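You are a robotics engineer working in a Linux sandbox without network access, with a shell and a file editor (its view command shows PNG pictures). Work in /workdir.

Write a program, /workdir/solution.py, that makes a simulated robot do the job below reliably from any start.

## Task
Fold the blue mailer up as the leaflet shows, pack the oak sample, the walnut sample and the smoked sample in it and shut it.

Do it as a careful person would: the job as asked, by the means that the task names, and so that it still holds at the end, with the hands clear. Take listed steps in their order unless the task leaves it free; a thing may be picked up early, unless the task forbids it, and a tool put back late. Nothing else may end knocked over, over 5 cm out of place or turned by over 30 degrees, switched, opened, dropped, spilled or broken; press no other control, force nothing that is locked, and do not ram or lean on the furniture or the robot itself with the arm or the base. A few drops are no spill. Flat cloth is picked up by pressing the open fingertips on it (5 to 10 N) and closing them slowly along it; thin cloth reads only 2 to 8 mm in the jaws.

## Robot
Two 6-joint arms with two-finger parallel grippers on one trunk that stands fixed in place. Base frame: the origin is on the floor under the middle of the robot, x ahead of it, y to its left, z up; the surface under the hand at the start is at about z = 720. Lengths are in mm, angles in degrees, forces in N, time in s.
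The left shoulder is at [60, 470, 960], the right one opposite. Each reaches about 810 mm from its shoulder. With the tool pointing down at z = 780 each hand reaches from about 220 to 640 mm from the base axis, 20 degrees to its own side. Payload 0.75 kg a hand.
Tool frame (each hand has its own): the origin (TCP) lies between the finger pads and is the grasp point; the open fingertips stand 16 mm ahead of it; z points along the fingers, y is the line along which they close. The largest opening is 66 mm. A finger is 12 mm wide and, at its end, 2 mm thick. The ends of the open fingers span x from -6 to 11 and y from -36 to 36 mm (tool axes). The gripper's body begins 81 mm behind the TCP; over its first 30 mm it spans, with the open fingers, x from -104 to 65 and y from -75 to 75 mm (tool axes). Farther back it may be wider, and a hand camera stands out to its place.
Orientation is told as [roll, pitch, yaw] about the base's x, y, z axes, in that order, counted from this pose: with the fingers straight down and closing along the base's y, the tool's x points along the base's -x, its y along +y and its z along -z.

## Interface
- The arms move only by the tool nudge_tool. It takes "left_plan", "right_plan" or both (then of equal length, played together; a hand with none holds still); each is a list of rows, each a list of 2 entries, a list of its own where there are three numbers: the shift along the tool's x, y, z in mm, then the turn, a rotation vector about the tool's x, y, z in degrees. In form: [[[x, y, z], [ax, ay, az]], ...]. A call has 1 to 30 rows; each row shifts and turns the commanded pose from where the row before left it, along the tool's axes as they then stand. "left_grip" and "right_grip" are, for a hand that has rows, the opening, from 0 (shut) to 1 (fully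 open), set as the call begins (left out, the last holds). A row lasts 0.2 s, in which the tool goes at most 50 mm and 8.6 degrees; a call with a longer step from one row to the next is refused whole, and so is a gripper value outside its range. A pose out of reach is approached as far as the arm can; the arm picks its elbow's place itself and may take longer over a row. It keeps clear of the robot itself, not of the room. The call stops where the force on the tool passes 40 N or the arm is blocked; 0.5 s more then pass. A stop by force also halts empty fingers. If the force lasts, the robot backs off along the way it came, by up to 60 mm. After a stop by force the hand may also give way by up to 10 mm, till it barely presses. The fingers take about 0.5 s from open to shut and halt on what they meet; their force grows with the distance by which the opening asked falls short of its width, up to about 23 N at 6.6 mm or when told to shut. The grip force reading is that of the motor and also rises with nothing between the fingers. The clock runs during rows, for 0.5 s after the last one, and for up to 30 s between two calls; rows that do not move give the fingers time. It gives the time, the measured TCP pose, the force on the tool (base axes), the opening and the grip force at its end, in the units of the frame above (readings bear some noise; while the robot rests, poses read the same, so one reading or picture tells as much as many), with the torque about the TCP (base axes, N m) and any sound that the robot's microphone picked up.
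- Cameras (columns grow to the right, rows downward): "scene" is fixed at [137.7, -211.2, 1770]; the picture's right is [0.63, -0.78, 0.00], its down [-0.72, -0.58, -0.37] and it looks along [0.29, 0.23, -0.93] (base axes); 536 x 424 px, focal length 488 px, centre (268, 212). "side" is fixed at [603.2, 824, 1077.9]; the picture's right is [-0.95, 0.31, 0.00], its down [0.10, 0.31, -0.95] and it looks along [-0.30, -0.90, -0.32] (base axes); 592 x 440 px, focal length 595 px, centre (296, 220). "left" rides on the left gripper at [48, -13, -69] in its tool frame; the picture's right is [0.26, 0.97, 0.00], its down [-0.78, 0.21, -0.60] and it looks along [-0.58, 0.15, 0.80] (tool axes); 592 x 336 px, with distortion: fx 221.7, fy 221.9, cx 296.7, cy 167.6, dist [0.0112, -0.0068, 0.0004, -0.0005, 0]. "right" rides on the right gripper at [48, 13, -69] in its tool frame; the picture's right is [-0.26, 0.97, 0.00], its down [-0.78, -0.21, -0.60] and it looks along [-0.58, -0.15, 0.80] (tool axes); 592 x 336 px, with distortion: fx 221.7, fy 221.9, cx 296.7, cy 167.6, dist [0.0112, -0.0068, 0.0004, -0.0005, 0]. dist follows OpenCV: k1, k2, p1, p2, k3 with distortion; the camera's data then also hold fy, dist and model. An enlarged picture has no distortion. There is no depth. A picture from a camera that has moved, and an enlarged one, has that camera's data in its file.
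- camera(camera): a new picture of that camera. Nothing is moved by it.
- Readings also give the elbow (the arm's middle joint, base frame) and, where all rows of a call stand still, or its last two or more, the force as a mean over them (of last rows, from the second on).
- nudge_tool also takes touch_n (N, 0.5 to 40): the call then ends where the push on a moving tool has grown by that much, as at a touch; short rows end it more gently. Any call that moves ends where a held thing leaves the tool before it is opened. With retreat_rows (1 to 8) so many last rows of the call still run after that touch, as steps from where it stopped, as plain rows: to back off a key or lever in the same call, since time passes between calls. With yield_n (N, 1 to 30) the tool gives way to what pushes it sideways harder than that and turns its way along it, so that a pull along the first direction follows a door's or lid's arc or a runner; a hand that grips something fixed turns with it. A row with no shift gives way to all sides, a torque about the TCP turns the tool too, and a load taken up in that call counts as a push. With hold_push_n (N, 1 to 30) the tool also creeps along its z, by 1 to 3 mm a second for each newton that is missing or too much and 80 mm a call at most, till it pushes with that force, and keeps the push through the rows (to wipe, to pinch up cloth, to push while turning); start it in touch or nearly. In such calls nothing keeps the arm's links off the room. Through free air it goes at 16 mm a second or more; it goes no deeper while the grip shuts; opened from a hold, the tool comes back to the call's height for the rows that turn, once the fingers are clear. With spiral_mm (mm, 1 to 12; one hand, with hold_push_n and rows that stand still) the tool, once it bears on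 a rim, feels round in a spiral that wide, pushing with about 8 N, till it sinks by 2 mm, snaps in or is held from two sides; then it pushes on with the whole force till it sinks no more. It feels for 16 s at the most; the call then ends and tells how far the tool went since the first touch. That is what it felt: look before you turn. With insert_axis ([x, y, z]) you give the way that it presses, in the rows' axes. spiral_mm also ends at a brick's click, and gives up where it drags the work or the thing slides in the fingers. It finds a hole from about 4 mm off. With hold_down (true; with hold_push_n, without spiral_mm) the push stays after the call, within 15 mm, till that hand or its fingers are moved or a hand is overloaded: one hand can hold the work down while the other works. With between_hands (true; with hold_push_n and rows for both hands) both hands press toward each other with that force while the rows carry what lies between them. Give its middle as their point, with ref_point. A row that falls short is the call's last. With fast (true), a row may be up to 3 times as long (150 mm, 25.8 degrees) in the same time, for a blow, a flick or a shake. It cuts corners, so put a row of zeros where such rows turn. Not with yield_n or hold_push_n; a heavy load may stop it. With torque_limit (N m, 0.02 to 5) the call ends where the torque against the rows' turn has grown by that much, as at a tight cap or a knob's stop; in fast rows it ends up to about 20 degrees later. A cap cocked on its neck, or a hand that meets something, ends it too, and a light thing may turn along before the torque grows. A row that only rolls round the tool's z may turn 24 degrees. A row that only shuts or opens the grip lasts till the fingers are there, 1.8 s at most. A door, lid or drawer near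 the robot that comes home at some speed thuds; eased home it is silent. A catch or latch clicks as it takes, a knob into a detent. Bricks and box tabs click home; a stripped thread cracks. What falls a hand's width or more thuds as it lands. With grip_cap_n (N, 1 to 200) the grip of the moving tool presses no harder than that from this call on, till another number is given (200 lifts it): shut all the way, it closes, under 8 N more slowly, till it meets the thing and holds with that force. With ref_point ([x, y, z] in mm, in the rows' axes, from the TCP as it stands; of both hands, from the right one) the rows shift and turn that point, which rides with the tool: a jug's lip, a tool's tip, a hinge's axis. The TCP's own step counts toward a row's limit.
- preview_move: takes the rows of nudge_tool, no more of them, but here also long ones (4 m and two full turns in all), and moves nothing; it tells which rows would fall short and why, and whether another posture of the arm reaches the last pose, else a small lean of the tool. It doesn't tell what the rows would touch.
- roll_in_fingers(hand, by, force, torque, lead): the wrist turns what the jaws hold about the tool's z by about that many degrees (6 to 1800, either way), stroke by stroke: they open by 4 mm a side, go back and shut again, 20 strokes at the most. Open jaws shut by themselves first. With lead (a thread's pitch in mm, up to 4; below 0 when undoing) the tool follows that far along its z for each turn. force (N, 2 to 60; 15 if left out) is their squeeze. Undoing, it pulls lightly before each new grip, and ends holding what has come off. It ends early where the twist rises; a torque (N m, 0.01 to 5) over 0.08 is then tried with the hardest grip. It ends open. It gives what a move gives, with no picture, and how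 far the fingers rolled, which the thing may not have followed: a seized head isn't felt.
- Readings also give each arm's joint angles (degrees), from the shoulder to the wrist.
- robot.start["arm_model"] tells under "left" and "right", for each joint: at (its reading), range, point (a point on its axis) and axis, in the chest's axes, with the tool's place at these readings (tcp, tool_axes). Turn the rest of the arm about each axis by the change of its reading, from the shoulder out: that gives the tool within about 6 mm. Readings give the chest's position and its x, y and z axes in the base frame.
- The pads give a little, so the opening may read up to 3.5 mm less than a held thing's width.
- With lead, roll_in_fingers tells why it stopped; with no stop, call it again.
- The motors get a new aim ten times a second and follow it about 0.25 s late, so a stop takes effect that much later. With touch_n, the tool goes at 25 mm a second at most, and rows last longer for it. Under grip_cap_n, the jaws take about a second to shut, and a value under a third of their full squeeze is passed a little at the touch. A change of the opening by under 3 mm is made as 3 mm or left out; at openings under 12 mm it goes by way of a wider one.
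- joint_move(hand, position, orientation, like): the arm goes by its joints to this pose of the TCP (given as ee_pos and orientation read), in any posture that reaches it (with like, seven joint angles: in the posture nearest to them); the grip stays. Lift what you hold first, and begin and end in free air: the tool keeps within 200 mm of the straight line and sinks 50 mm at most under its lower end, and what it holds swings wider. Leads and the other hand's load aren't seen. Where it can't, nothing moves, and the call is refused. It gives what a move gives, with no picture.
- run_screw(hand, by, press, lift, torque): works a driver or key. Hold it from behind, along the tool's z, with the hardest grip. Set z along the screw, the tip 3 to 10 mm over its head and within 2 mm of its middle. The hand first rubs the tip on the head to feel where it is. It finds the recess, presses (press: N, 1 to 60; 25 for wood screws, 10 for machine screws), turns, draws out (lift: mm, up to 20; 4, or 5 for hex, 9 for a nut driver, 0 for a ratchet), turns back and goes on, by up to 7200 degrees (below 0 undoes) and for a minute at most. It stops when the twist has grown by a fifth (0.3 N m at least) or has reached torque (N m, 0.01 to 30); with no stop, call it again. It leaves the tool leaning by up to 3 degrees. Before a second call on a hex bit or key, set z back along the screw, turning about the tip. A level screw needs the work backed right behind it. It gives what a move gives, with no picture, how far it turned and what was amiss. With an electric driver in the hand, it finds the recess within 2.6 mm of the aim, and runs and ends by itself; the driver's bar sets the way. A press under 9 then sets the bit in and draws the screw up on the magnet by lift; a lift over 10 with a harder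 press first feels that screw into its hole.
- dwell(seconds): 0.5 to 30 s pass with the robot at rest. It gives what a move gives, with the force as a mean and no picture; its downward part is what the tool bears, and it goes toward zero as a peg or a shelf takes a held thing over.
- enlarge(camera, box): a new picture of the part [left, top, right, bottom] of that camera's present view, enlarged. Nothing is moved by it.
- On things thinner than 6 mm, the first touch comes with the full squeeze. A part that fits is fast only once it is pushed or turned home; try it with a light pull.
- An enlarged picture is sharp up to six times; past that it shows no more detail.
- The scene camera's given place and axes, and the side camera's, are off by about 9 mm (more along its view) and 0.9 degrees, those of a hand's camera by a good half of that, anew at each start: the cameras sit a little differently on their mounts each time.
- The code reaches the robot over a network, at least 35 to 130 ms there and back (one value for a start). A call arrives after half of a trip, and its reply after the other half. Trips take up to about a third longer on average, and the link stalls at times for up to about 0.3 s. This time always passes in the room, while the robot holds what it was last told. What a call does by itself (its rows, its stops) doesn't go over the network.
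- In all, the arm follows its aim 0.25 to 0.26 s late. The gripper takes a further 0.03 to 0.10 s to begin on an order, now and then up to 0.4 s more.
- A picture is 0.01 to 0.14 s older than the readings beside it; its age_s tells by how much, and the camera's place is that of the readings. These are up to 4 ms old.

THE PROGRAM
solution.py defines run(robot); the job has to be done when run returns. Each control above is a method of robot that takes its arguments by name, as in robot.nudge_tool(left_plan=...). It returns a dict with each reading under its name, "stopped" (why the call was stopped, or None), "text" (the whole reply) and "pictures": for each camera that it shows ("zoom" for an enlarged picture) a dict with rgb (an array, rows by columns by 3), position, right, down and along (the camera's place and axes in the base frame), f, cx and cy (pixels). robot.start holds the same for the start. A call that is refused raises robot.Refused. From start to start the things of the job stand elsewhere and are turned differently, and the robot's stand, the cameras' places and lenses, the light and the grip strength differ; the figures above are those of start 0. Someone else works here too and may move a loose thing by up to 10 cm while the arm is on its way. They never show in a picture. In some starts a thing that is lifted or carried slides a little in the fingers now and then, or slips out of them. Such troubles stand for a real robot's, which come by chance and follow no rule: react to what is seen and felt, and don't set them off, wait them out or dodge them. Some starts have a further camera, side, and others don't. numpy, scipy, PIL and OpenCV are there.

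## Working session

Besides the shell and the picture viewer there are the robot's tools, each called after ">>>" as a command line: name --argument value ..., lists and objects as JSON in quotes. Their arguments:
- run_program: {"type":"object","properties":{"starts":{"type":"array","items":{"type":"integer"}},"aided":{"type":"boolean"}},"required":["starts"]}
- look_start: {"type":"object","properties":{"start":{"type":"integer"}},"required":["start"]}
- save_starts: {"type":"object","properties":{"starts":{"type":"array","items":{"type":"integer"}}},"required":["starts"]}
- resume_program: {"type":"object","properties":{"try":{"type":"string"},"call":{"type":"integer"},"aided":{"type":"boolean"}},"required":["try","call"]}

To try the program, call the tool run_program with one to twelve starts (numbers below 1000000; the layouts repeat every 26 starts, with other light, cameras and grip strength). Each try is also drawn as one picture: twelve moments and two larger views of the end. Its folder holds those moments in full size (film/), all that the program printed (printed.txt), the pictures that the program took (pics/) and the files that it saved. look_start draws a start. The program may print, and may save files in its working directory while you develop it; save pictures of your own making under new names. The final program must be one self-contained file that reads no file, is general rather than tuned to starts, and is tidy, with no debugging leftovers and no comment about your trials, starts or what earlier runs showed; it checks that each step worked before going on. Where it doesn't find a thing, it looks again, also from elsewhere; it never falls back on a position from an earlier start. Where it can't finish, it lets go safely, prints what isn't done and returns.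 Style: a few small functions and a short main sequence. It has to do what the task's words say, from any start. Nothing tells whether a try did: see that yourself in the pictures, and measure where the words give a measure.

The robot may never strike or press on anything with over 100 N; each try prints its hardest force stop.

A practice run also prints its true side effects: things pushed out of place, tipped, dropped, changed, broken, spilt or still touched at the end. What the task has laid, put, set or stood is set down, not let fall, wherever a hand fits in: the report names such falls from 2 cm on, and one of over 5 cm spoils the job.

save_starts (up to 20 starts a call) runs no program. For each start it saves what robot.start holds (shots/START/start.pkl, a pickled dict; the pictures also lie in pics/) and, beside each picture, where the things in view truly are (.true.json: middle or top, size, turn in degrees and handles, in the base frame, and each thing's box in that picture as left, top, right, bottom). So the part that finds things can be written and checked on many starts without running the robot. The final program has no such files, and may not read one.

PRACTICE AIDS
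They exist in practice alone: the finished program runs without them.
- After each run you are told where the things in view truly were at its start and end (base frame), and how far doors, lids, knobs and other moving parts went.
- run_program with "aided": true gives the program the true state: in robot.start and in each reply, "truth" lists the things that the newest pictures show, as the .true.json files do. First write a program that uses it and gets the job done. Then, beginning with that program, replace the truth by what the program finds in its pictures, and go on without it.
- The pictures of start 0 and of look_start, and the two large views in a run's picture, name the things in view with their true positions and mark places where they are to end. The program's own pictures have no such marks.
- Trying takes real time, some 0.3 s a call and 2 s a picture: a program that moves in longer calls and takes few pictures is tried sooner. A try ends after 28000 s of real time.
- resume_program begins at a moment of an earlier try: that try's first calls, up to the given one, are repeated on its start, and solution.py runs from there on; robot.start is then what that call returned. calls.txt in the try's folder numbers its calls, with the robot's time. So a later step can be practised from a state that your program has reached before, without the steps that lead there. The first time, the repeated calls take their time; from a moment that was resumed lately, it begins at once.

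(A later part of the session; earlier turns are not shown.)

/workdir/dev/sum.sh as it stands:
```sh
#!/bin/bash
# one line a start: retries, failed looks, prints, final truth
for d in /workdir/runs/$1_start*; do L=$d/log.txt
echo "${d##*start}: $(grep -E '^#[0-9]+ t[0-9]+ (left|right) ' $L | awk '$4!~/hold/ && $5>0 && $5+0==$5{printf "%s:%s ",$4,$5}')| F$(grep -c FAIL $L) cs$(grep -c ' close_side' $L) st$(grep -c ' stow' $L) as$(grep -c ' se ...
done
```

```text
truly, parts that move: blue mailer right inner wall turns from 90 (shut) to 0 (open) degrees: -0 at the start, -0 to 106.4 on the way, 96.8 at the end; blue mailer right wall top turns from 90 (shut) to 0 (open) degrees: -0 at the start, -0.2 to 98.7 on the way, 82.7 at the end; blue mailer right outer wall turns from 90 (shut) to 0 (open) degrees: -0 at the start, -0 to 90.4 on the way, 89.6 at the end; blue mailer right front ear turns from 90 (shut) to 0 (open) degrees: -0 at the start, -27.8 to 160.3 on the way, 89.4 at the end; blue mailer right back ear turns from 90 (shut) to 0 (open) degrees: 0 at the start, -30.4 to 147.4 on the way, 89.5 at the end; blue mailer front wall turns from 90 (shut) to 0 (open) degrees: 0 at the start, 0 to 148.5 on the way, 89.4 at the end; blue mailer right lid wing turns from 90 (shut) to 0 (open) degrees: 0 at the start, -16.1 to 149.3 on the way, 89 at the end; blue mailer back wall turns from 90 (shut) to 0 (open) degrees: -0 at the start, -0 to 149 on the way, 91 at the end
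Stopped, because the mailer cannot be made out. Not done: shutting the lid

start 64: the program ran to its end; ended at 1749 s after 821 calls; force stops 0; side effects: none; picture: runs/059_start64/film.png
truly, at the start (base frame, mm): blue mailer middle [330.0, -74.0, 721.0], turned -62.0 degrees; oak sample middle [539.0, 237.0, 728.0], turned -3.0 degrees; blue mailer inside top [334.0, -72.0, 723.0], turned -62.0 degrees; walnut sample middle [650.0, 132.0, 728.0], turned -19.0 degrees; smoked sample middle [533.0, -277.0, 728.0], turned 21.0 degrees; blue mailer left back ear middle [350.0, 59.0, 721.0], turned to 0.0 degrees (shut 90.0, open 0.0); blue mailer left inner wall middle [242.0, 90.0, 721.0], turned to -0.0 degrees (shut 90.0, open 0.0); blue mailer left wall top middle [258.0, 61.0, 721.0], turned to -0.0 degrees (shut 90.0, open 0.0); blue mailer left lid wing middle [426.0, 91.0, 721.0], turned to 0.0 degrees (shut 90.0, open 0.0); blue mailer left outer wall middle [274.0, 31.0, 721.0], turned to -0.0 degrees (shut 90.0, open 0.0); blue mailer right front ear middle [310.0, -207.0, 721.0], turned to -0.0 degrees (shut 90.0, open 0.0); blue mailer front wall middle [258.0, -113.0, 721.0], turned to 0.0 degrees (shut 90.0, open 0.0); blue mailer right outer wall middle [387.0, -179.0, 721.0], turned to -0.0 degrees (shut 90.0, open 0.0); blue mailer back wall middle [402.0, -35.0, 721.0], turned to -0.0 degrees (shut 90.0, open 0.0); blue mailer right wall top middle [403.0, -208.0, 721.0], turned to -0.0 degrees (shut 90.0, open 0.0); blue mailer left front ear middle [208.0, -18.0, 721.0], turned to -0.0 degrees (shut 90.0, open 0.0)
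truly, at the end (base frame, mm): blue mailer middle [370.0, -6.0, 721.0], turned -91.0 degrees; oak sample middle [374.0, 20.0, 731.0], turned -1.0 degrees; blue mailer inside top [374.0, -6.0, 723.0], turned -91.0 degrees; walnut sample middle [373.0, -35.0, 731.0], turned -2.0 degrees; smoked sample middle [373.0, -5.0, 747.0], turned -1.0 degrees; blue mailer right wall top middle [368.0, -91.0, 783.0], turned to 81.6 degrees (shut 90.0, open 0.0); blue mailer left wall top middle [372.0, 79.0, 782.0], turned to 91.5 degrees (shut 90.0, open 0.0); blue mailer right outer wall middle [368.0, -94.0, 752.0], turned to 89.6 degrees (shut 90.0, open 0.0); blue mailer left outer wall middle [372.0, 83.0, 752.0], turned to 89.5 degrees (shut 90.0, open 0.0); blue mailer right front ear middle [339.0, -90.0, 751.0], turned to 89.4 degrees (shut 90.0, open 0.0); blue mailer right inner wall middle [368.0, -87.0, 754.0], turned to 97.7 degrees (shut 90.0, open 0.0); blue mailer left front ear middle [343.0, 80.0, 751.0], turned to 89.4 degrees (shut 90.0, open 0.0); blue mailer right lid wing middle [370.0, -83.0, 758.0], turned to 89.0 degrees (shut 90.0, open 0.0); blue mailer left inner wall middle [372.0, 76.0, 753.0], turned to 87.8 degrees (shut 90.0, open 0.0); blue mailer right back ear middle [396.0, -91.0, 750.0], turned to 89.5 degrees (shut 90.0, open 0.0); blue mailer left lid wing middle [373.0, 71.0, 758.0], turned to 90.6 degrees (shut 90.0, open 0.0)
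truly, parts that move: blue mailer left back ear turns from 90 (shut) to 0 (open) degrees: 0 at the start, -32.1 to 150.8 on the way, 89.5 at the end; blue mailer left inner wall turns from 90 (shut) to 0 (open) degrees: -0 at the start, -0 to 110.4 on the way, 87.8 at the end; blue mailer left wall top turns from 90 (shut) to 0 (open) degrees: -0 at the start, -0.8 to 97.8 on the way, 91.5 at the end; blue mailer left lid wing turns from 90 (shut) to 0 (open) degrees: 0 at the start, 0 to 155.6 on the way, 90.6 at the end; blue mailer left outer wall turns from 90 (shut) to 0 (open) degrees: -0 at the start, -0.4 to 90.4 on the way, 89.5 at the end; blue mailer right front ear turns from 90 (shut) to 0 (open) degrees: -0 at the start, -28.1 to 160 on the way, 89.4 at the end; blue mailer front wall turns from 90 (shut) to 0 (open) degrees: 0 at the start, 0 to 148.7 on the way, 89.3 at the end; blue mailer right outer wall turns from 90 (shut) to 0 (open) degrees: -0 at the start, -0 to 90.4 on the way, 89.6 at the end
The mailer is folded, packed and shut.
```

```bash
cd /workdir; dev/sum.sh 059; wc -l src/*.py
```

```text
46: | F0 cs2 st3 as2 | The mailer is folded, packed and shut.; T(376,-1,-90.0 tilt 0) lw=89 lw=89  E lid=87
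52: lift_back:1 | F0 cs2 st3 as0 | The mailer is folded, packed and shut.; T(374,-2,-91.0 tilt 0) lw=92 lw=89  E lid=87
53: swing_wing:1 | F0 cs2 st5 as1 | stow: the sample is not in the fingers;The mailer is folded, packed and shut.; T(378,-4,-89.0 tilt 0) lw=94 lw=89  E lid=87
54: swing_wing:1 | F0 cs2 st3 as1 | The mailer is folded, packed and shut.; T(372,-3,-88.0 tilt 0) lw=89 lw=89  E lid=89
56: tuck_in:1 | F3 cs2 st3 as2 | tuck in: stopped in row 1 (right hand): the held thing left the ;Stopped, because the mailer cannot be made out. Not done: shutti; T(310,171,-154.0 tilt 0) lw=90 lid=91 tf=88  E lid=42
57: swing_wing:1 | F0 cs2 st3 as3 | set aside: the sample is not in the fingers;The mailer is folded, packed and shut.; T(370,1,-92.0 tilt 0) lw=89 lw=92  E lid=87
58: | F0 cs2 st3 as1 | The mailer is folded, packed and shut.; T(380,1,-89.0 tilt 0) lw=89 lw=89  E lid=87
59: | F0 cs2 st3 as1 | The mailer is folded, packed and shut.; T(380,-3,-90.0 tilt 0) lw=90 lw=89  E lid=87
60: | F0 cs2 st3 as2 | The mailer is folded, packed and shut.; T(381,2,-85.0 tilt 0) lw=90 lw=89  E lid=87
61: lift_front:1 swing_wing:1 tuck_in:1 | F3 cs2 st3 as1 | Stopped, because the mailer cannot be made out. Not done: shutti; T(308,165,-154.0 tilt 0) lw=91 lid=91 tf=89  E lid=51
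62: tuck_in:1 | F3 cs2 st3 as1 | Stopped, because the mailer cannot be made out. Not done: shutti; T(304,165,-154.0 tilt 0) lw=92 lid=92 tf=88  E lid=52
64: | F0 cs2 st3 as1 | The mailer is folded, packed and shut.; T(370,-6,-91.0 tilt 0) lw=91 lw=89  E lid=87
  106 src/a_geometry.py
  243 src/b_arms.py
   94 src/c_card.py
  341 src/d_vision.py
  105 src/e_eyes.py
  240 src/f_moves.py
  192 src/g_samples.py
  499 src/h_folding.py
   31 src/i_main.py
 1851 total
```

```bash
cd /workdir; cat src/h_folding.py
```

```text
# ---------------------------------------------------------------- holding the mailer

def hold_down(hand, spot, push, width):
    """Press the card on the table with the fingertips."""
    hand.fly(shift(spot, z=90), width)
    hand.go(shift(spot, z=9), 30)
    hand.settle()
    hand.go(spot, 3)
    hand.press((0, 0, push[2]))
    hand.press(push)


def let_up(hand):
    hand.press(STILL)
    hand.go(shift(hand.at(), z=6), 6)
    hand.back_off(30, 100)
    hand.home()


def stands_at(mailer, station):
    distance, angle = gap(mailer.place, station)
    return distance < 10 and angle < 2.5


def drag(hands, station, spot):
    """Drag the blank to a station, with a fingertip of each hand on it."""
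    def tips(place, height=0.0):
        return {hand.name: pose(hand.placed(aimed((*spot, 5.5 + height)), place)[:3, 3],
                                hand.placed(aimed(STILL, 25), BENCH)[:3, :3]) for hand in hands}

    rig, start, down = hands[0].rig, hands[0].eyes.mailer.place, np.array([0, 0, -5.0])
    marks = [tips(between(start, station, share)) for share in np.linspace(0, 1, 9)]
    paths = {name: np.array([mark[name] for mark in marks]) for name in HANDS}
    leads = {name: [down + 3 * unit(step) for step in np.diff(path[:, :3, 3], axis=0)] for name, path in paths.items()}
    rig.travel(tips(start, 70), dict.fromkeys(HANDS, 0))
    rig.move(tips(start, 8))
    rig.settle(*HANDS, within=2)
    rig.move(marks[0], 3)
    rig.move({name: path[[0, *range(9), -1, -1]] for name, path in paths.items()}, 8,
             pushes={name: [down, lead[0], *lead, lead[-1], down] for name, lead in leads.items()})
    rig.move({name: [path[-1], shift(path[-1], z=70)] for name, path in paths.items()}, 15,
             pushes=dict.fromkeys(HANDS, STILL))
    hands[0].eyes.mailer.place = station
    both_fly(hands, HOME)


def slide(left, right, station):
    """Slide the blank to a station, with the fingertips as far apart as the robot's stand lets them be."""
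    eyes = left.eyes
    right.look()
    for _ in range(5):
        if not stands_at(eyes.mailer, station):
            spots = [(u, v) for u, v in ((170, 10), (130, 25), (110, 75), (100, 150))
                     if carry(eyes.mailer.place, [(u, v, 0), (-u, v, 0)])[:, 0].min() > 285]
            drag((left, right), station, (spots + [(100, 165)])[0])
            right.look()
    if not stands_at(eyes.mailer, station):
        raise Trouble("the blank does not slide to its place")


def pinch_wall(hand, way_in, width, force):
    """Take the front wall between the fingers, bring the box to the bench and press it down there."""
    hand.fly(way_in[0], width)
    hand.go(way_in[1:-1])
    hand.settle()
    hand.go(way_in[-1], 8)
    hand.grip(0, 5)
    if not stands_at(hand.eyes.mailer, BENCH):
        hand.eyes.mailer.place = BENCH
        hand.go(way_in[-1], 6)
    hand.press((0, 0, -force))


def unpinch_wall(hand, way_in):
    hand.press(STILL)
    hand.grip(24, 3)
    hand.go(way_in[-2::-1])
    hand.home()


UPRIGHT_PINCH = [aimed((150, -60, 130), 18, 0, -180), aimed((56, -51.5, 90), 18, 0, -180),
                 aimed((46, -51.5, 36), 18, 0, -180)]
LEANING_PINCH = [aimed(spot, 37) for spot in ((176, -61.5, 99), (76, -51.5, 89), (59, -51.5, 75), (46, -51.5, 49))]


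def hold_front(hand):
    pinch_wall(hand, UPRIGHT_PINCH, 62, 10)
    hand.folds["front"] = 90.0
    hand.other.look()


def release_front(hand):
    unpinch_wall(hand, UPRIGHT_PINCH)


# ---------------------------------------------------------------- the front and back walls

def catch_edge(hand, panel, point, out, twist, tilt, push, lift):
    """Give a crease its first set: the edge sticks to a finger that pushes against it, and is lifted.

    The finger ends just over the table under the edge. Gives the point of the edge that it took.
    """
    def at(spot, angle=0):
        return finger(swung(panel, spot, angle), out, twist, 10 + angle / 8, tilt, OPENING)

    outward, edge, top = heading(out), np.array([*point, 0.0]), 40
    hand.fly(at(edge + 7 * outward + (0, 0, 70)), OPENING)
    hand.go(at(edge + 7 * outward + (0, 0, 7)))
    hand.settle()
    hand.go(at(edge + 7 * outward), 3)
    hand.press((0, 0, -4))
    edge[2] = np.clip((hand.at() - at(edge))[2, 3], -4, 4)
    hand.go(at(edge), 1, (0, 0, -2) - push * outward)

    def grab(angle):
        force = (0, 0, lift * min(angle / 10, 1)) - push * outward
        return swung(panel, edge + force, angle) - swung(panel, edge, angle)

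    hand.sweep(partial(at, edge), 0, top, 4, grab, 7)
    hand.sweep(partial(at, edge), top, 15, 5, lambda angle: -0.8 * push * outward * (angle - 15) / (top - 15))
    hand.go([at(edge + 14 * outward, 15), at(edge + 14 * outward + (0, 0, 1.8))], 5)
    hand.go(at(edge - 5 * outward + (0, 0, 1.8)), 4)
    return edge


def arc_push(side, force):
    """The push that folds the front (side -1) or the back (side 1) wall, which grows downward past upright."""
    return lambda angle: (0, -side * force * sin(angle), force * cos(angle) - np.interp(angle, (130, 152), (0, 6)))


def lift_back(hand, failures):
    edge = catch_edge(hand, "back", (92, 200.8), 71, -19, 20, 4 + failures % 3, 1.2 + 0.3 * (failures % 3))

    def under(angle):
        deeper = min(angle, 60) / 6
        return finger(swung("back", edge + (deeper - 2, -7 - deeper, 0), angle), 71, -19, 10, 20 + angle / 10, OPENING)

    hand.sweep(under, 1, 92, 10, arc_push(1, 1.6))
    hand.wait()
    hand.sweep(under, 92, 35)
    hand.go([shift(under(35), 70, 0, 10), shift(under(35), 100, -100, 40)])


def lift_front(hand, failures):
    edge = catch_edge(hand, "front", (22, -112.8), -90, 0, 24, 9 + failures % 3, 3.5)

    def under(angle):
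        deeper = min(angle, 60) / 6
        return finger(swung("front", edge + (3.5 * deeper, 5 + deeper, -1), angle), -90, 0, 10, 24 + deeper, OPENING)

    hand.sweep(under, 2, 105, 10, arc_push(-1, 3))
    hand.wait()
    hand.sweep(under, 105, 45)
    hand.go(shift(under(45), 30, -4, 70))


def crease_front(hand, failures):
    """Fold the front wall far over, so that it springs back to upright."""
    def behind(angle):
        radius = np.interp(angle, (60, 85, 100, 140), (47, 55, 55, 47))
        return finger(swung("front", (-25, -51.5 - radius, -0.7), angle), -90, 0, 10, 20, 40)

    start, top = min(hand.folds["front"] - 30, 55), 147 + failures ** 2
    entry = shift(behind(start), y=-8)
    hand.fly(shift(entry, 20, 0, 70), 40)
    hand.go([shift(entry, z=45), entry], 15)
    hand.sweep(behind, start, 128, 10, arc_push(-1, 3))
    hand.sweep(behind, 128, top, 0.8, arc_push(-1, 3), 6)
    hand.wait(6)
    hand.sweep(behind, top, 66)
    hand.go(shift(behind(66), 30, 0, 70))


def behind_back(angle, across=95, radius=128, lean=10, width=0):
    """A finger behind the back wall or what hangs on it, by default the wing."""
    return finger(swung("back", (across, 51.5 + radius, -1), angle), 90, 0, lean,
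                  np.interp(across, (70, 95), (10, 25)), width)


def push_back(hand, start, top, width=0):
    """Get a finger behind the wing and fold the back wall with it."""
    behind = partial(behind_back, width=width)
    hand.fly(shift(behind(start), x=80), width)
    hand.go(behind(start), 10)
    hand.sweep(behind, start, top, 12, arc_push(1, 1.5))


def leave_back(hand, top, end, width=0):
    behind = partial(behind_back, width=width)
    hand.sweep(behind, top, end, 12)
    hand.go(shift(behind(end), x=80))


def crease_back(hand, failures):
    """Fold the back wall far over, so that it springs back to upright."""
    if hand.folds["back"] < 68:
        push_back(hand, hand.folds["back"] - 10, 130, 50)
        hand.wait(3)
        leave_back(hand, 130, 58, 50)
    top, push, low = 150 + 3 * failures, arc_push(1, 3), partial(behind_back, across=62, radius=48, lean=25)
    push_back(hand, 55, 130)
    hand.go([behind_back(132, 70, 110, 20), low(132)], 8, [arc_push(1, 1.5)(130), push(130)])
    hand.sweep(low, 132, top, 0.8, push, 6)
    hand.insist(push(top), 14)
    hand.wait(6)
    hand.go([low(132), behind_back(130, 70, 110, 20), behind_back(130)], 8, STILL)
    leave_back(hand, 130, 70)


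def right_back(hand, failures):
    """Stand the back wall up again, as far as its ears let it go."""
    push_back(hand, min(hand.folds["back"] - 16, 62), 98)
    hand.wait(2 + 3 * failures)
    leave_back(hand, 98, 70)


def fold_wall(left, right, station, hold, action, expected, least):
    """Work on a wall with the right hand, while the left holds the blank down, till the wall rests folded."""
    wall = next(iter(expected))
    for failures in range(6):
        slide(left, right, station)
        if left.attempt(hold_down, *hold):
            right.look()
            right.attempt(action, failures)
            let_up(left)
        right.look(expected)
        if right.folds[wall] >= least:
            return
    raise Trouble(f"the {wall} wall rests at {right.folds[wall]:.0f} degrees")


def raise_back(left, right):
    fold_wall(left, right, NEAR, (aimed((0, -20, 5), 30), (0, 0, -12), 60), lift_back, {"back": 45}, 28)


def raise_front(left, right):
    fold_wall(left, right, FAR, (aimed((-8, 26, 5.5), 40), (0, -4, -16), 36), lift_front, {"front": 58}, 40)


def crease_walls(left, right):
    fold_wall(left, right, FAR, (aimed((180, 8, 5), 35), (0, -2, -15), 60), crease_front,
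              {"front": 90, "left front ear": -25, "right front ear": -25}, 83)
    fold_wall(left, right, BENCH, (aimed((185, 0, 5), 30), (0, 0, -14), 60), crease_back,
              {"back": 88, "front": 82, "left back ear": -25, "right back ear": -25}, 83)


# ---------------------------------------------------------------- ears and side walls

def swing_flap(hand, pose_at, push_at, start, top, most):
    """Fold an ear or a wing far in with the shut fingers, so that it springs back to square."""
    hand.fly(pose_at(start) @ pose((0, 0, -110)), 0)
    hand.go(pose_at(start), 15)
    hand.sweep(pose_at, start, top, 6, push_at)
    hand.insist(push_at(top), most)
    hand.wait()
    hand.sweep(pose_at, top, 70)
    hand.go(shift(pose_at(70), 80, 0, 15), 15)


def fold_ear(hand, wall):
    ear, side = f"right {wall} ear", 1 if wall == "back" else -1

    def behind(angle):
        twist = np.interp(angle, (-60, 60, 150), (15, -22, -30) if side > 0 else (0, -5, 2))
        out = np.interp(angle, (-40, 20), (1, 0))
        return aimed(carry(hand.frame(ear, {ear: angle}), (117 + 8 * out, side * (67.5 + 12 * out), -5)),
                     48, twist, twist)

    def swing_ear(hand, failures):
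        start, top = min(hand.folds[f"{hand.name} {wall} ear"], -15) - 28, (153 if side > 0 else 158) + 3 * failures
        swing_flap(hand, behind, lambda angle: 1.5 * hand.frame(ear, {ear: angle})[:3, 2], start, top, 3 + failures)

    hand.fold(swing_ear, {f"{hand.name} {wall} ear": 88, wall: hand.folds[wall]}, 80)


def fold_ears(left, right):
    for hand in (right, left):
        hand.other.look()
        hold_front(hand.other)
        fold_ear(hand, "back")
        fold_ear(hand, "front")
        if hand is right:
            release_front(left)


def raise_side(hand, failures):
    """While the other hand lifts the mailer a little, get a finger under the side flap, and stand the flap up."""
    def under(angle, off=-2):
        lean, depth = np.interp(angle, (0, 90), (35, 25)), np.interp(angle, (0, 30, 70), (9, 10, 20))
        spot = swung("right outer", (215, -12, 0), angle) + (off - depth * sin(lean), 0, -depth * cos(lean))
        return finger(spot, 0, -90, lean, 0, OPENING)

    holder, held = hand.other, hand.other.arm.aim()
    hand.fly(shift(under(5, 18), z=80), OPENING)
    holder.press(STILL)
    hand.rig.move({holder.name: shift(held, z=20 + 4 * failures)}, 4)
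    hand.go(shift(under(5, 18), z=8))
    hand.settle()
    hand.go([under(5, 18), under(5)], 4)
    hand.go(under(9), 4, (-1, 0, 1))
    hand.rig.move({holder.name: held}, 4)
    holder.press((0, 0, -10))
    hand.sweep(under, 9, 90, 10, lambda angle: (-1.5, 0, 1.2 * cos(angle)))
    hand.wait(2)
    hand.sweep(lambda angle: under(angle, 0), 90, 42)
    hand.go([shift(under(42, 0), 30, 0, 20), aimed((240, -20, 150), 5)])


def astride(across, height, width, lean=0):
    """The open hand over a side wall, with its inner finger's tip at a point."""
    return finger((across, -6, height), 180, 90, -lean, -12, width)


def roll_side(hand):
    """Push the side wall upright and roll its inner half over the ears, till the hand is astride the wall."""
    def rolled(angle):
        return astride(85 - 38 * sin(angle) + 4 * cos(angle), 63 + 38 * cos(angle) + 4 * sin(angle), 60, 12)

    hand.fly(astride(215, 150, 60, 5), 60)
    hand.go(astride(210, 60, 60, 12))
    hand.go([astride(*spot, 60, 12) for spot in ((165, 78), (140, 95), (110, 105), (94, 103))], 8, (-1, 0, 0))
    hand.go([rolled(angle) for angle in (15, 30, 45, 60, 75)], 6, (-1.5, 0, -2))
    release_front(hand.other)
    hand.go([rolled(90), astride(43, 48, 60, 8), astride(42, 35, 60)], 4, (0, 0, -2))


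def latch_side(hand):
    """Squeeze the two halves of the wall together and slide down them, till the tab is in its slot."""
    for width, height in ((48, 33), (38, 24), (30, 17)):
        hand.go(astride(90 - width, height, width), 4, (0, 0, -3), width)
    for depth in (13, 10, 8, 8):
        hand.go(astride(64, depth, 26), 4, (0, 0, -4), 26)
        hand.insist((0, 0, -1), 14)
        hand.press(STILL)
        hand.go(astride(85, depth, 0), 3, width=0)
        hand.grip(0, 3)
        hand.grip(0, grip_cap_n=7)
        hand.go(astride(85, 4, 0), 1, (0, 0, -8))
        hand.press(STILL)
        hand.grip(26, 1, grip_cap_n=200)
        if "click" in hand.rig.heard:
            break
    hand.go(astride(52, 14, 62), 8, width=62)
    hand.go([astride(45, 30, 62), astride(40, 90, 62)], 10)
    hand.go(astride(190, 120, 62), 30)


def close_side(hand):
    roll_side(hand)
    latch_side(hand)


def fold_side(hand):
    """With the other hand on the front wall, make one side wall; that hand ends clear."""
    outer, top, inner = (f"{hand.name} {panel}" for panel in ("outer", "top", "inner"))
    for _ in range(3):
        hand.fold(right_back, {"back": 87}, 83)
        hand.fold(raise_side, {outer: 48}, 25)
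        hand.rig.heard = ""
        hand.attempt(close_side)
        if hand.other.arm.width < 10:
            release_front(hand.other)
        if "click" in hand.rig.heard:
            hand.eyes.lock({outer: 90, top: 88, inner: 92, "front": 89.5,
                            f"{hand.name} front ear": 90, f"{hand.name} back ear": 90})
            hand.look({"back": 89}, 8)
            return
        hand.look({outer: 60, top: 55, inner: 55}, 40)
        hold_front(hand.other)
    raise Trouble(f"the {hand.name} wall's tab does not catch")


def fold_sides(left, right):
    fold_side(left)
    hold_front(left)
    fold_side(right)


# ---------------------------------------------------------------- the lid

def bend_tuck(hand, failures):
    """Take the tuck flap by its end from the side and roll it over."""
    def pinched(angle):
        return hand.frame("tuck", {"tuck": angle}) @ pose((54, 248, 1.5), [(0, 0, -1), (1, 0, 0), (0, -1, 0)])

    start, top = hand.folds["tuck"], 140 + 4 * failures
    hand.fly(aimed((260, 0, 190), 15))
    hand.fly(shift(pinched(start), 110, 0, 30), 44)
    hand.go([shift(pinched(start), 70, 0, 8), pinched(start)], 15)
    hand.settle()
    hand.grip(0, 5)
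    hand.sweep(pinched, start, top)
    hand.wait()
    hand.sweep(pinched, top, 72)
    hand.grip(20)
    hand.go([shift(pinched(72), 40), shift(pinched(72), 130, 0, 30)], 15)
    hand.fly(aimed((260, 0, 170), 25))


def swing_wing(hand, failures):
    def frame(angle):
        give = np.interp(angle, (-20, 10, 55, 90, 130), (0, 11, 11, 4, -3))
        return hand.frame("right wing", {"right wing": angle, "lid": hand.folds["lid"] + give})

    def behind(angle):
        twist = np.interp(angle, (-30, 60, 150), (15, 0, -20))
        return aimed(carry(frame(angle), (np.interp(angle, (40, 110), (120, 115)), 159.4, -5)), 65, twist, twist)

    swing_flap(hand, behind, lambda angle: np.interp(angle, (-20, 10), (0, 3)) * frame(angle)[:3, 2], -40,
               153 + 2 * failures, 8)


def bend_flaps(left, right):
    right.look()
    right.fold(bend_tuck, {"tuck": 65, "lid": 0}, 52)
    for hand in (right, left):
        pinch_wall(hand.other, LEANING_PINCH, 26, 8)
        hand.look()
        hand.fold(swing_wing, {f"{hand.name} wing": 90, "lid": 0}, 84)
        unpinch_wall(hand.other, LEANING_PINCH)
        hand.look()


def crease_lid(hand, failures):
    """Push the lid over, with the tuck flap still outside, so that it stays half shut."""
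    def behind(angle):
        return finger(carry(hand.frame("lid", {"lid": angle}), (20, 192, -2)), 90, 0,
                      np.interp(angle, (0, 60), (12, 0)), np.interp(angle, (0, 80), (25, 18)))

    start, top = hand.folds["lid"] - 14, 76 + 4 * failures
    hand.fly(aimed((200, 80, 170), 25), 0)
    hand.go(behind(start))
    hand.sweep(behind, start, top, 5, lambda angle: (0, -2 * cos(angle), -2 * sin(angle) - 1), 6)
    hand.wait()
    hand.sweep(behind, top, 30, 6)
    hand.go([shift(behind(30), 10, 10, 40), aimed((200, 40, 190), 20)])


def round_corner(hand, lid, tuck, width=None, lean=0):
    """The hand over the corner between lid and tuck flap, with a fingertip on each, and the opening for that.

    With a width given, only the finger on the lid keeps to its place.
    """
    folds = {"lid": lid, "tuck": tuck}
    front = carry(hand.frame("tuck", folds), (22, 212 + np.interp(tuck, (65, 122), (36, 27)), 0))
    rear = carry(hand.frame("lid", folds), (22, 190, 0))
    if width is not None:
        return finger(rear, 90, 0, -lean, 18, width), width
    _, along, up = rear - front
    return finger(front, -90, 0, np.degrees(np.arctan2(up, along)), 18, np.hypot(up, along)), np.hypot(up, along)


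def tuck_in(hand, failures):
    """Squeeze the tuck flap under the lid, lead it in behind the front wall and press the lid home."""
    lid, tuck, tight = hand.folds["lid"], hand.folds["tuck"], 132
    start, width = round_corner(hand, lid, tuck - 4)
    hand.fly(aimed((200, 0, 190), 20), width)
    hand.go([shift(start, z=50), shift(start, z=8)])
    hand.settle()
    hand.go(start, 3)
    for share in (0.25, 0.5, 0.75, 1):
        squeezed, width = round_corner(hand, lid + (43 - 3 * failures - lid) * min(2 * share, 1),
                                       tuck + (tight - tuck) * share)
        hand.go(squeezed, 3, width=width)
        hand.grip(width, 1)
    hand.go([round_corner(hand, angle, tight)[0] for angle in (50, 57, 64)], 3)
    for angle, width in ((66, 38), (70, 50)):
        hand.go(round_corner(hand, angle, 100, width, np.interp(angle, (64, 90), (30, 5)))[0], 3, width=width)
    path = [round_corner(hand, angle, 100, 50, np.interp(angle, (64, 90), (30, 5)))[0] for angle in (75, 82, 90)]
    hand.go(path, 3, (0, 0, -3))
    hand.press((0, 0, -10))
    hand.wait()
    hand.press(STILL)
    hand.go(shift(path[-1], z=20), 2)
    hand.go([shift(path[-1], z=90), aimed((200, 0, 170), 15)])


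def hold_side(hand):
    """Lay the flank of a finger on the side wall's top, where a fingertip would sink in."""
    spot = finger((83, -12, 66.5), 0, -90, 70)
    hand.fly(shift(spot, 90, 0, 50), 0)
    hand.go(shift(spot, 6, 0, 10))
    hand.settle()
    hand.go([shift(spot, z=4), spot], 3)
    hand.press((0, 0, -14))


def shut_lid(left, right):
    for failures in range(4):
        hold_side(left)
        right.look()
        right.fold(crease_lid, {"lid": 45, "tuck": right.folds["tuck"]}, 33)
        right.attempt(tuck_in, failures)
        let_up(left)
        right.look({"lid": 90, "tuck": 88})
        if right.folds["lid"] >= 85:
            return
    raise Trouble("the lid does not stay shut")
```

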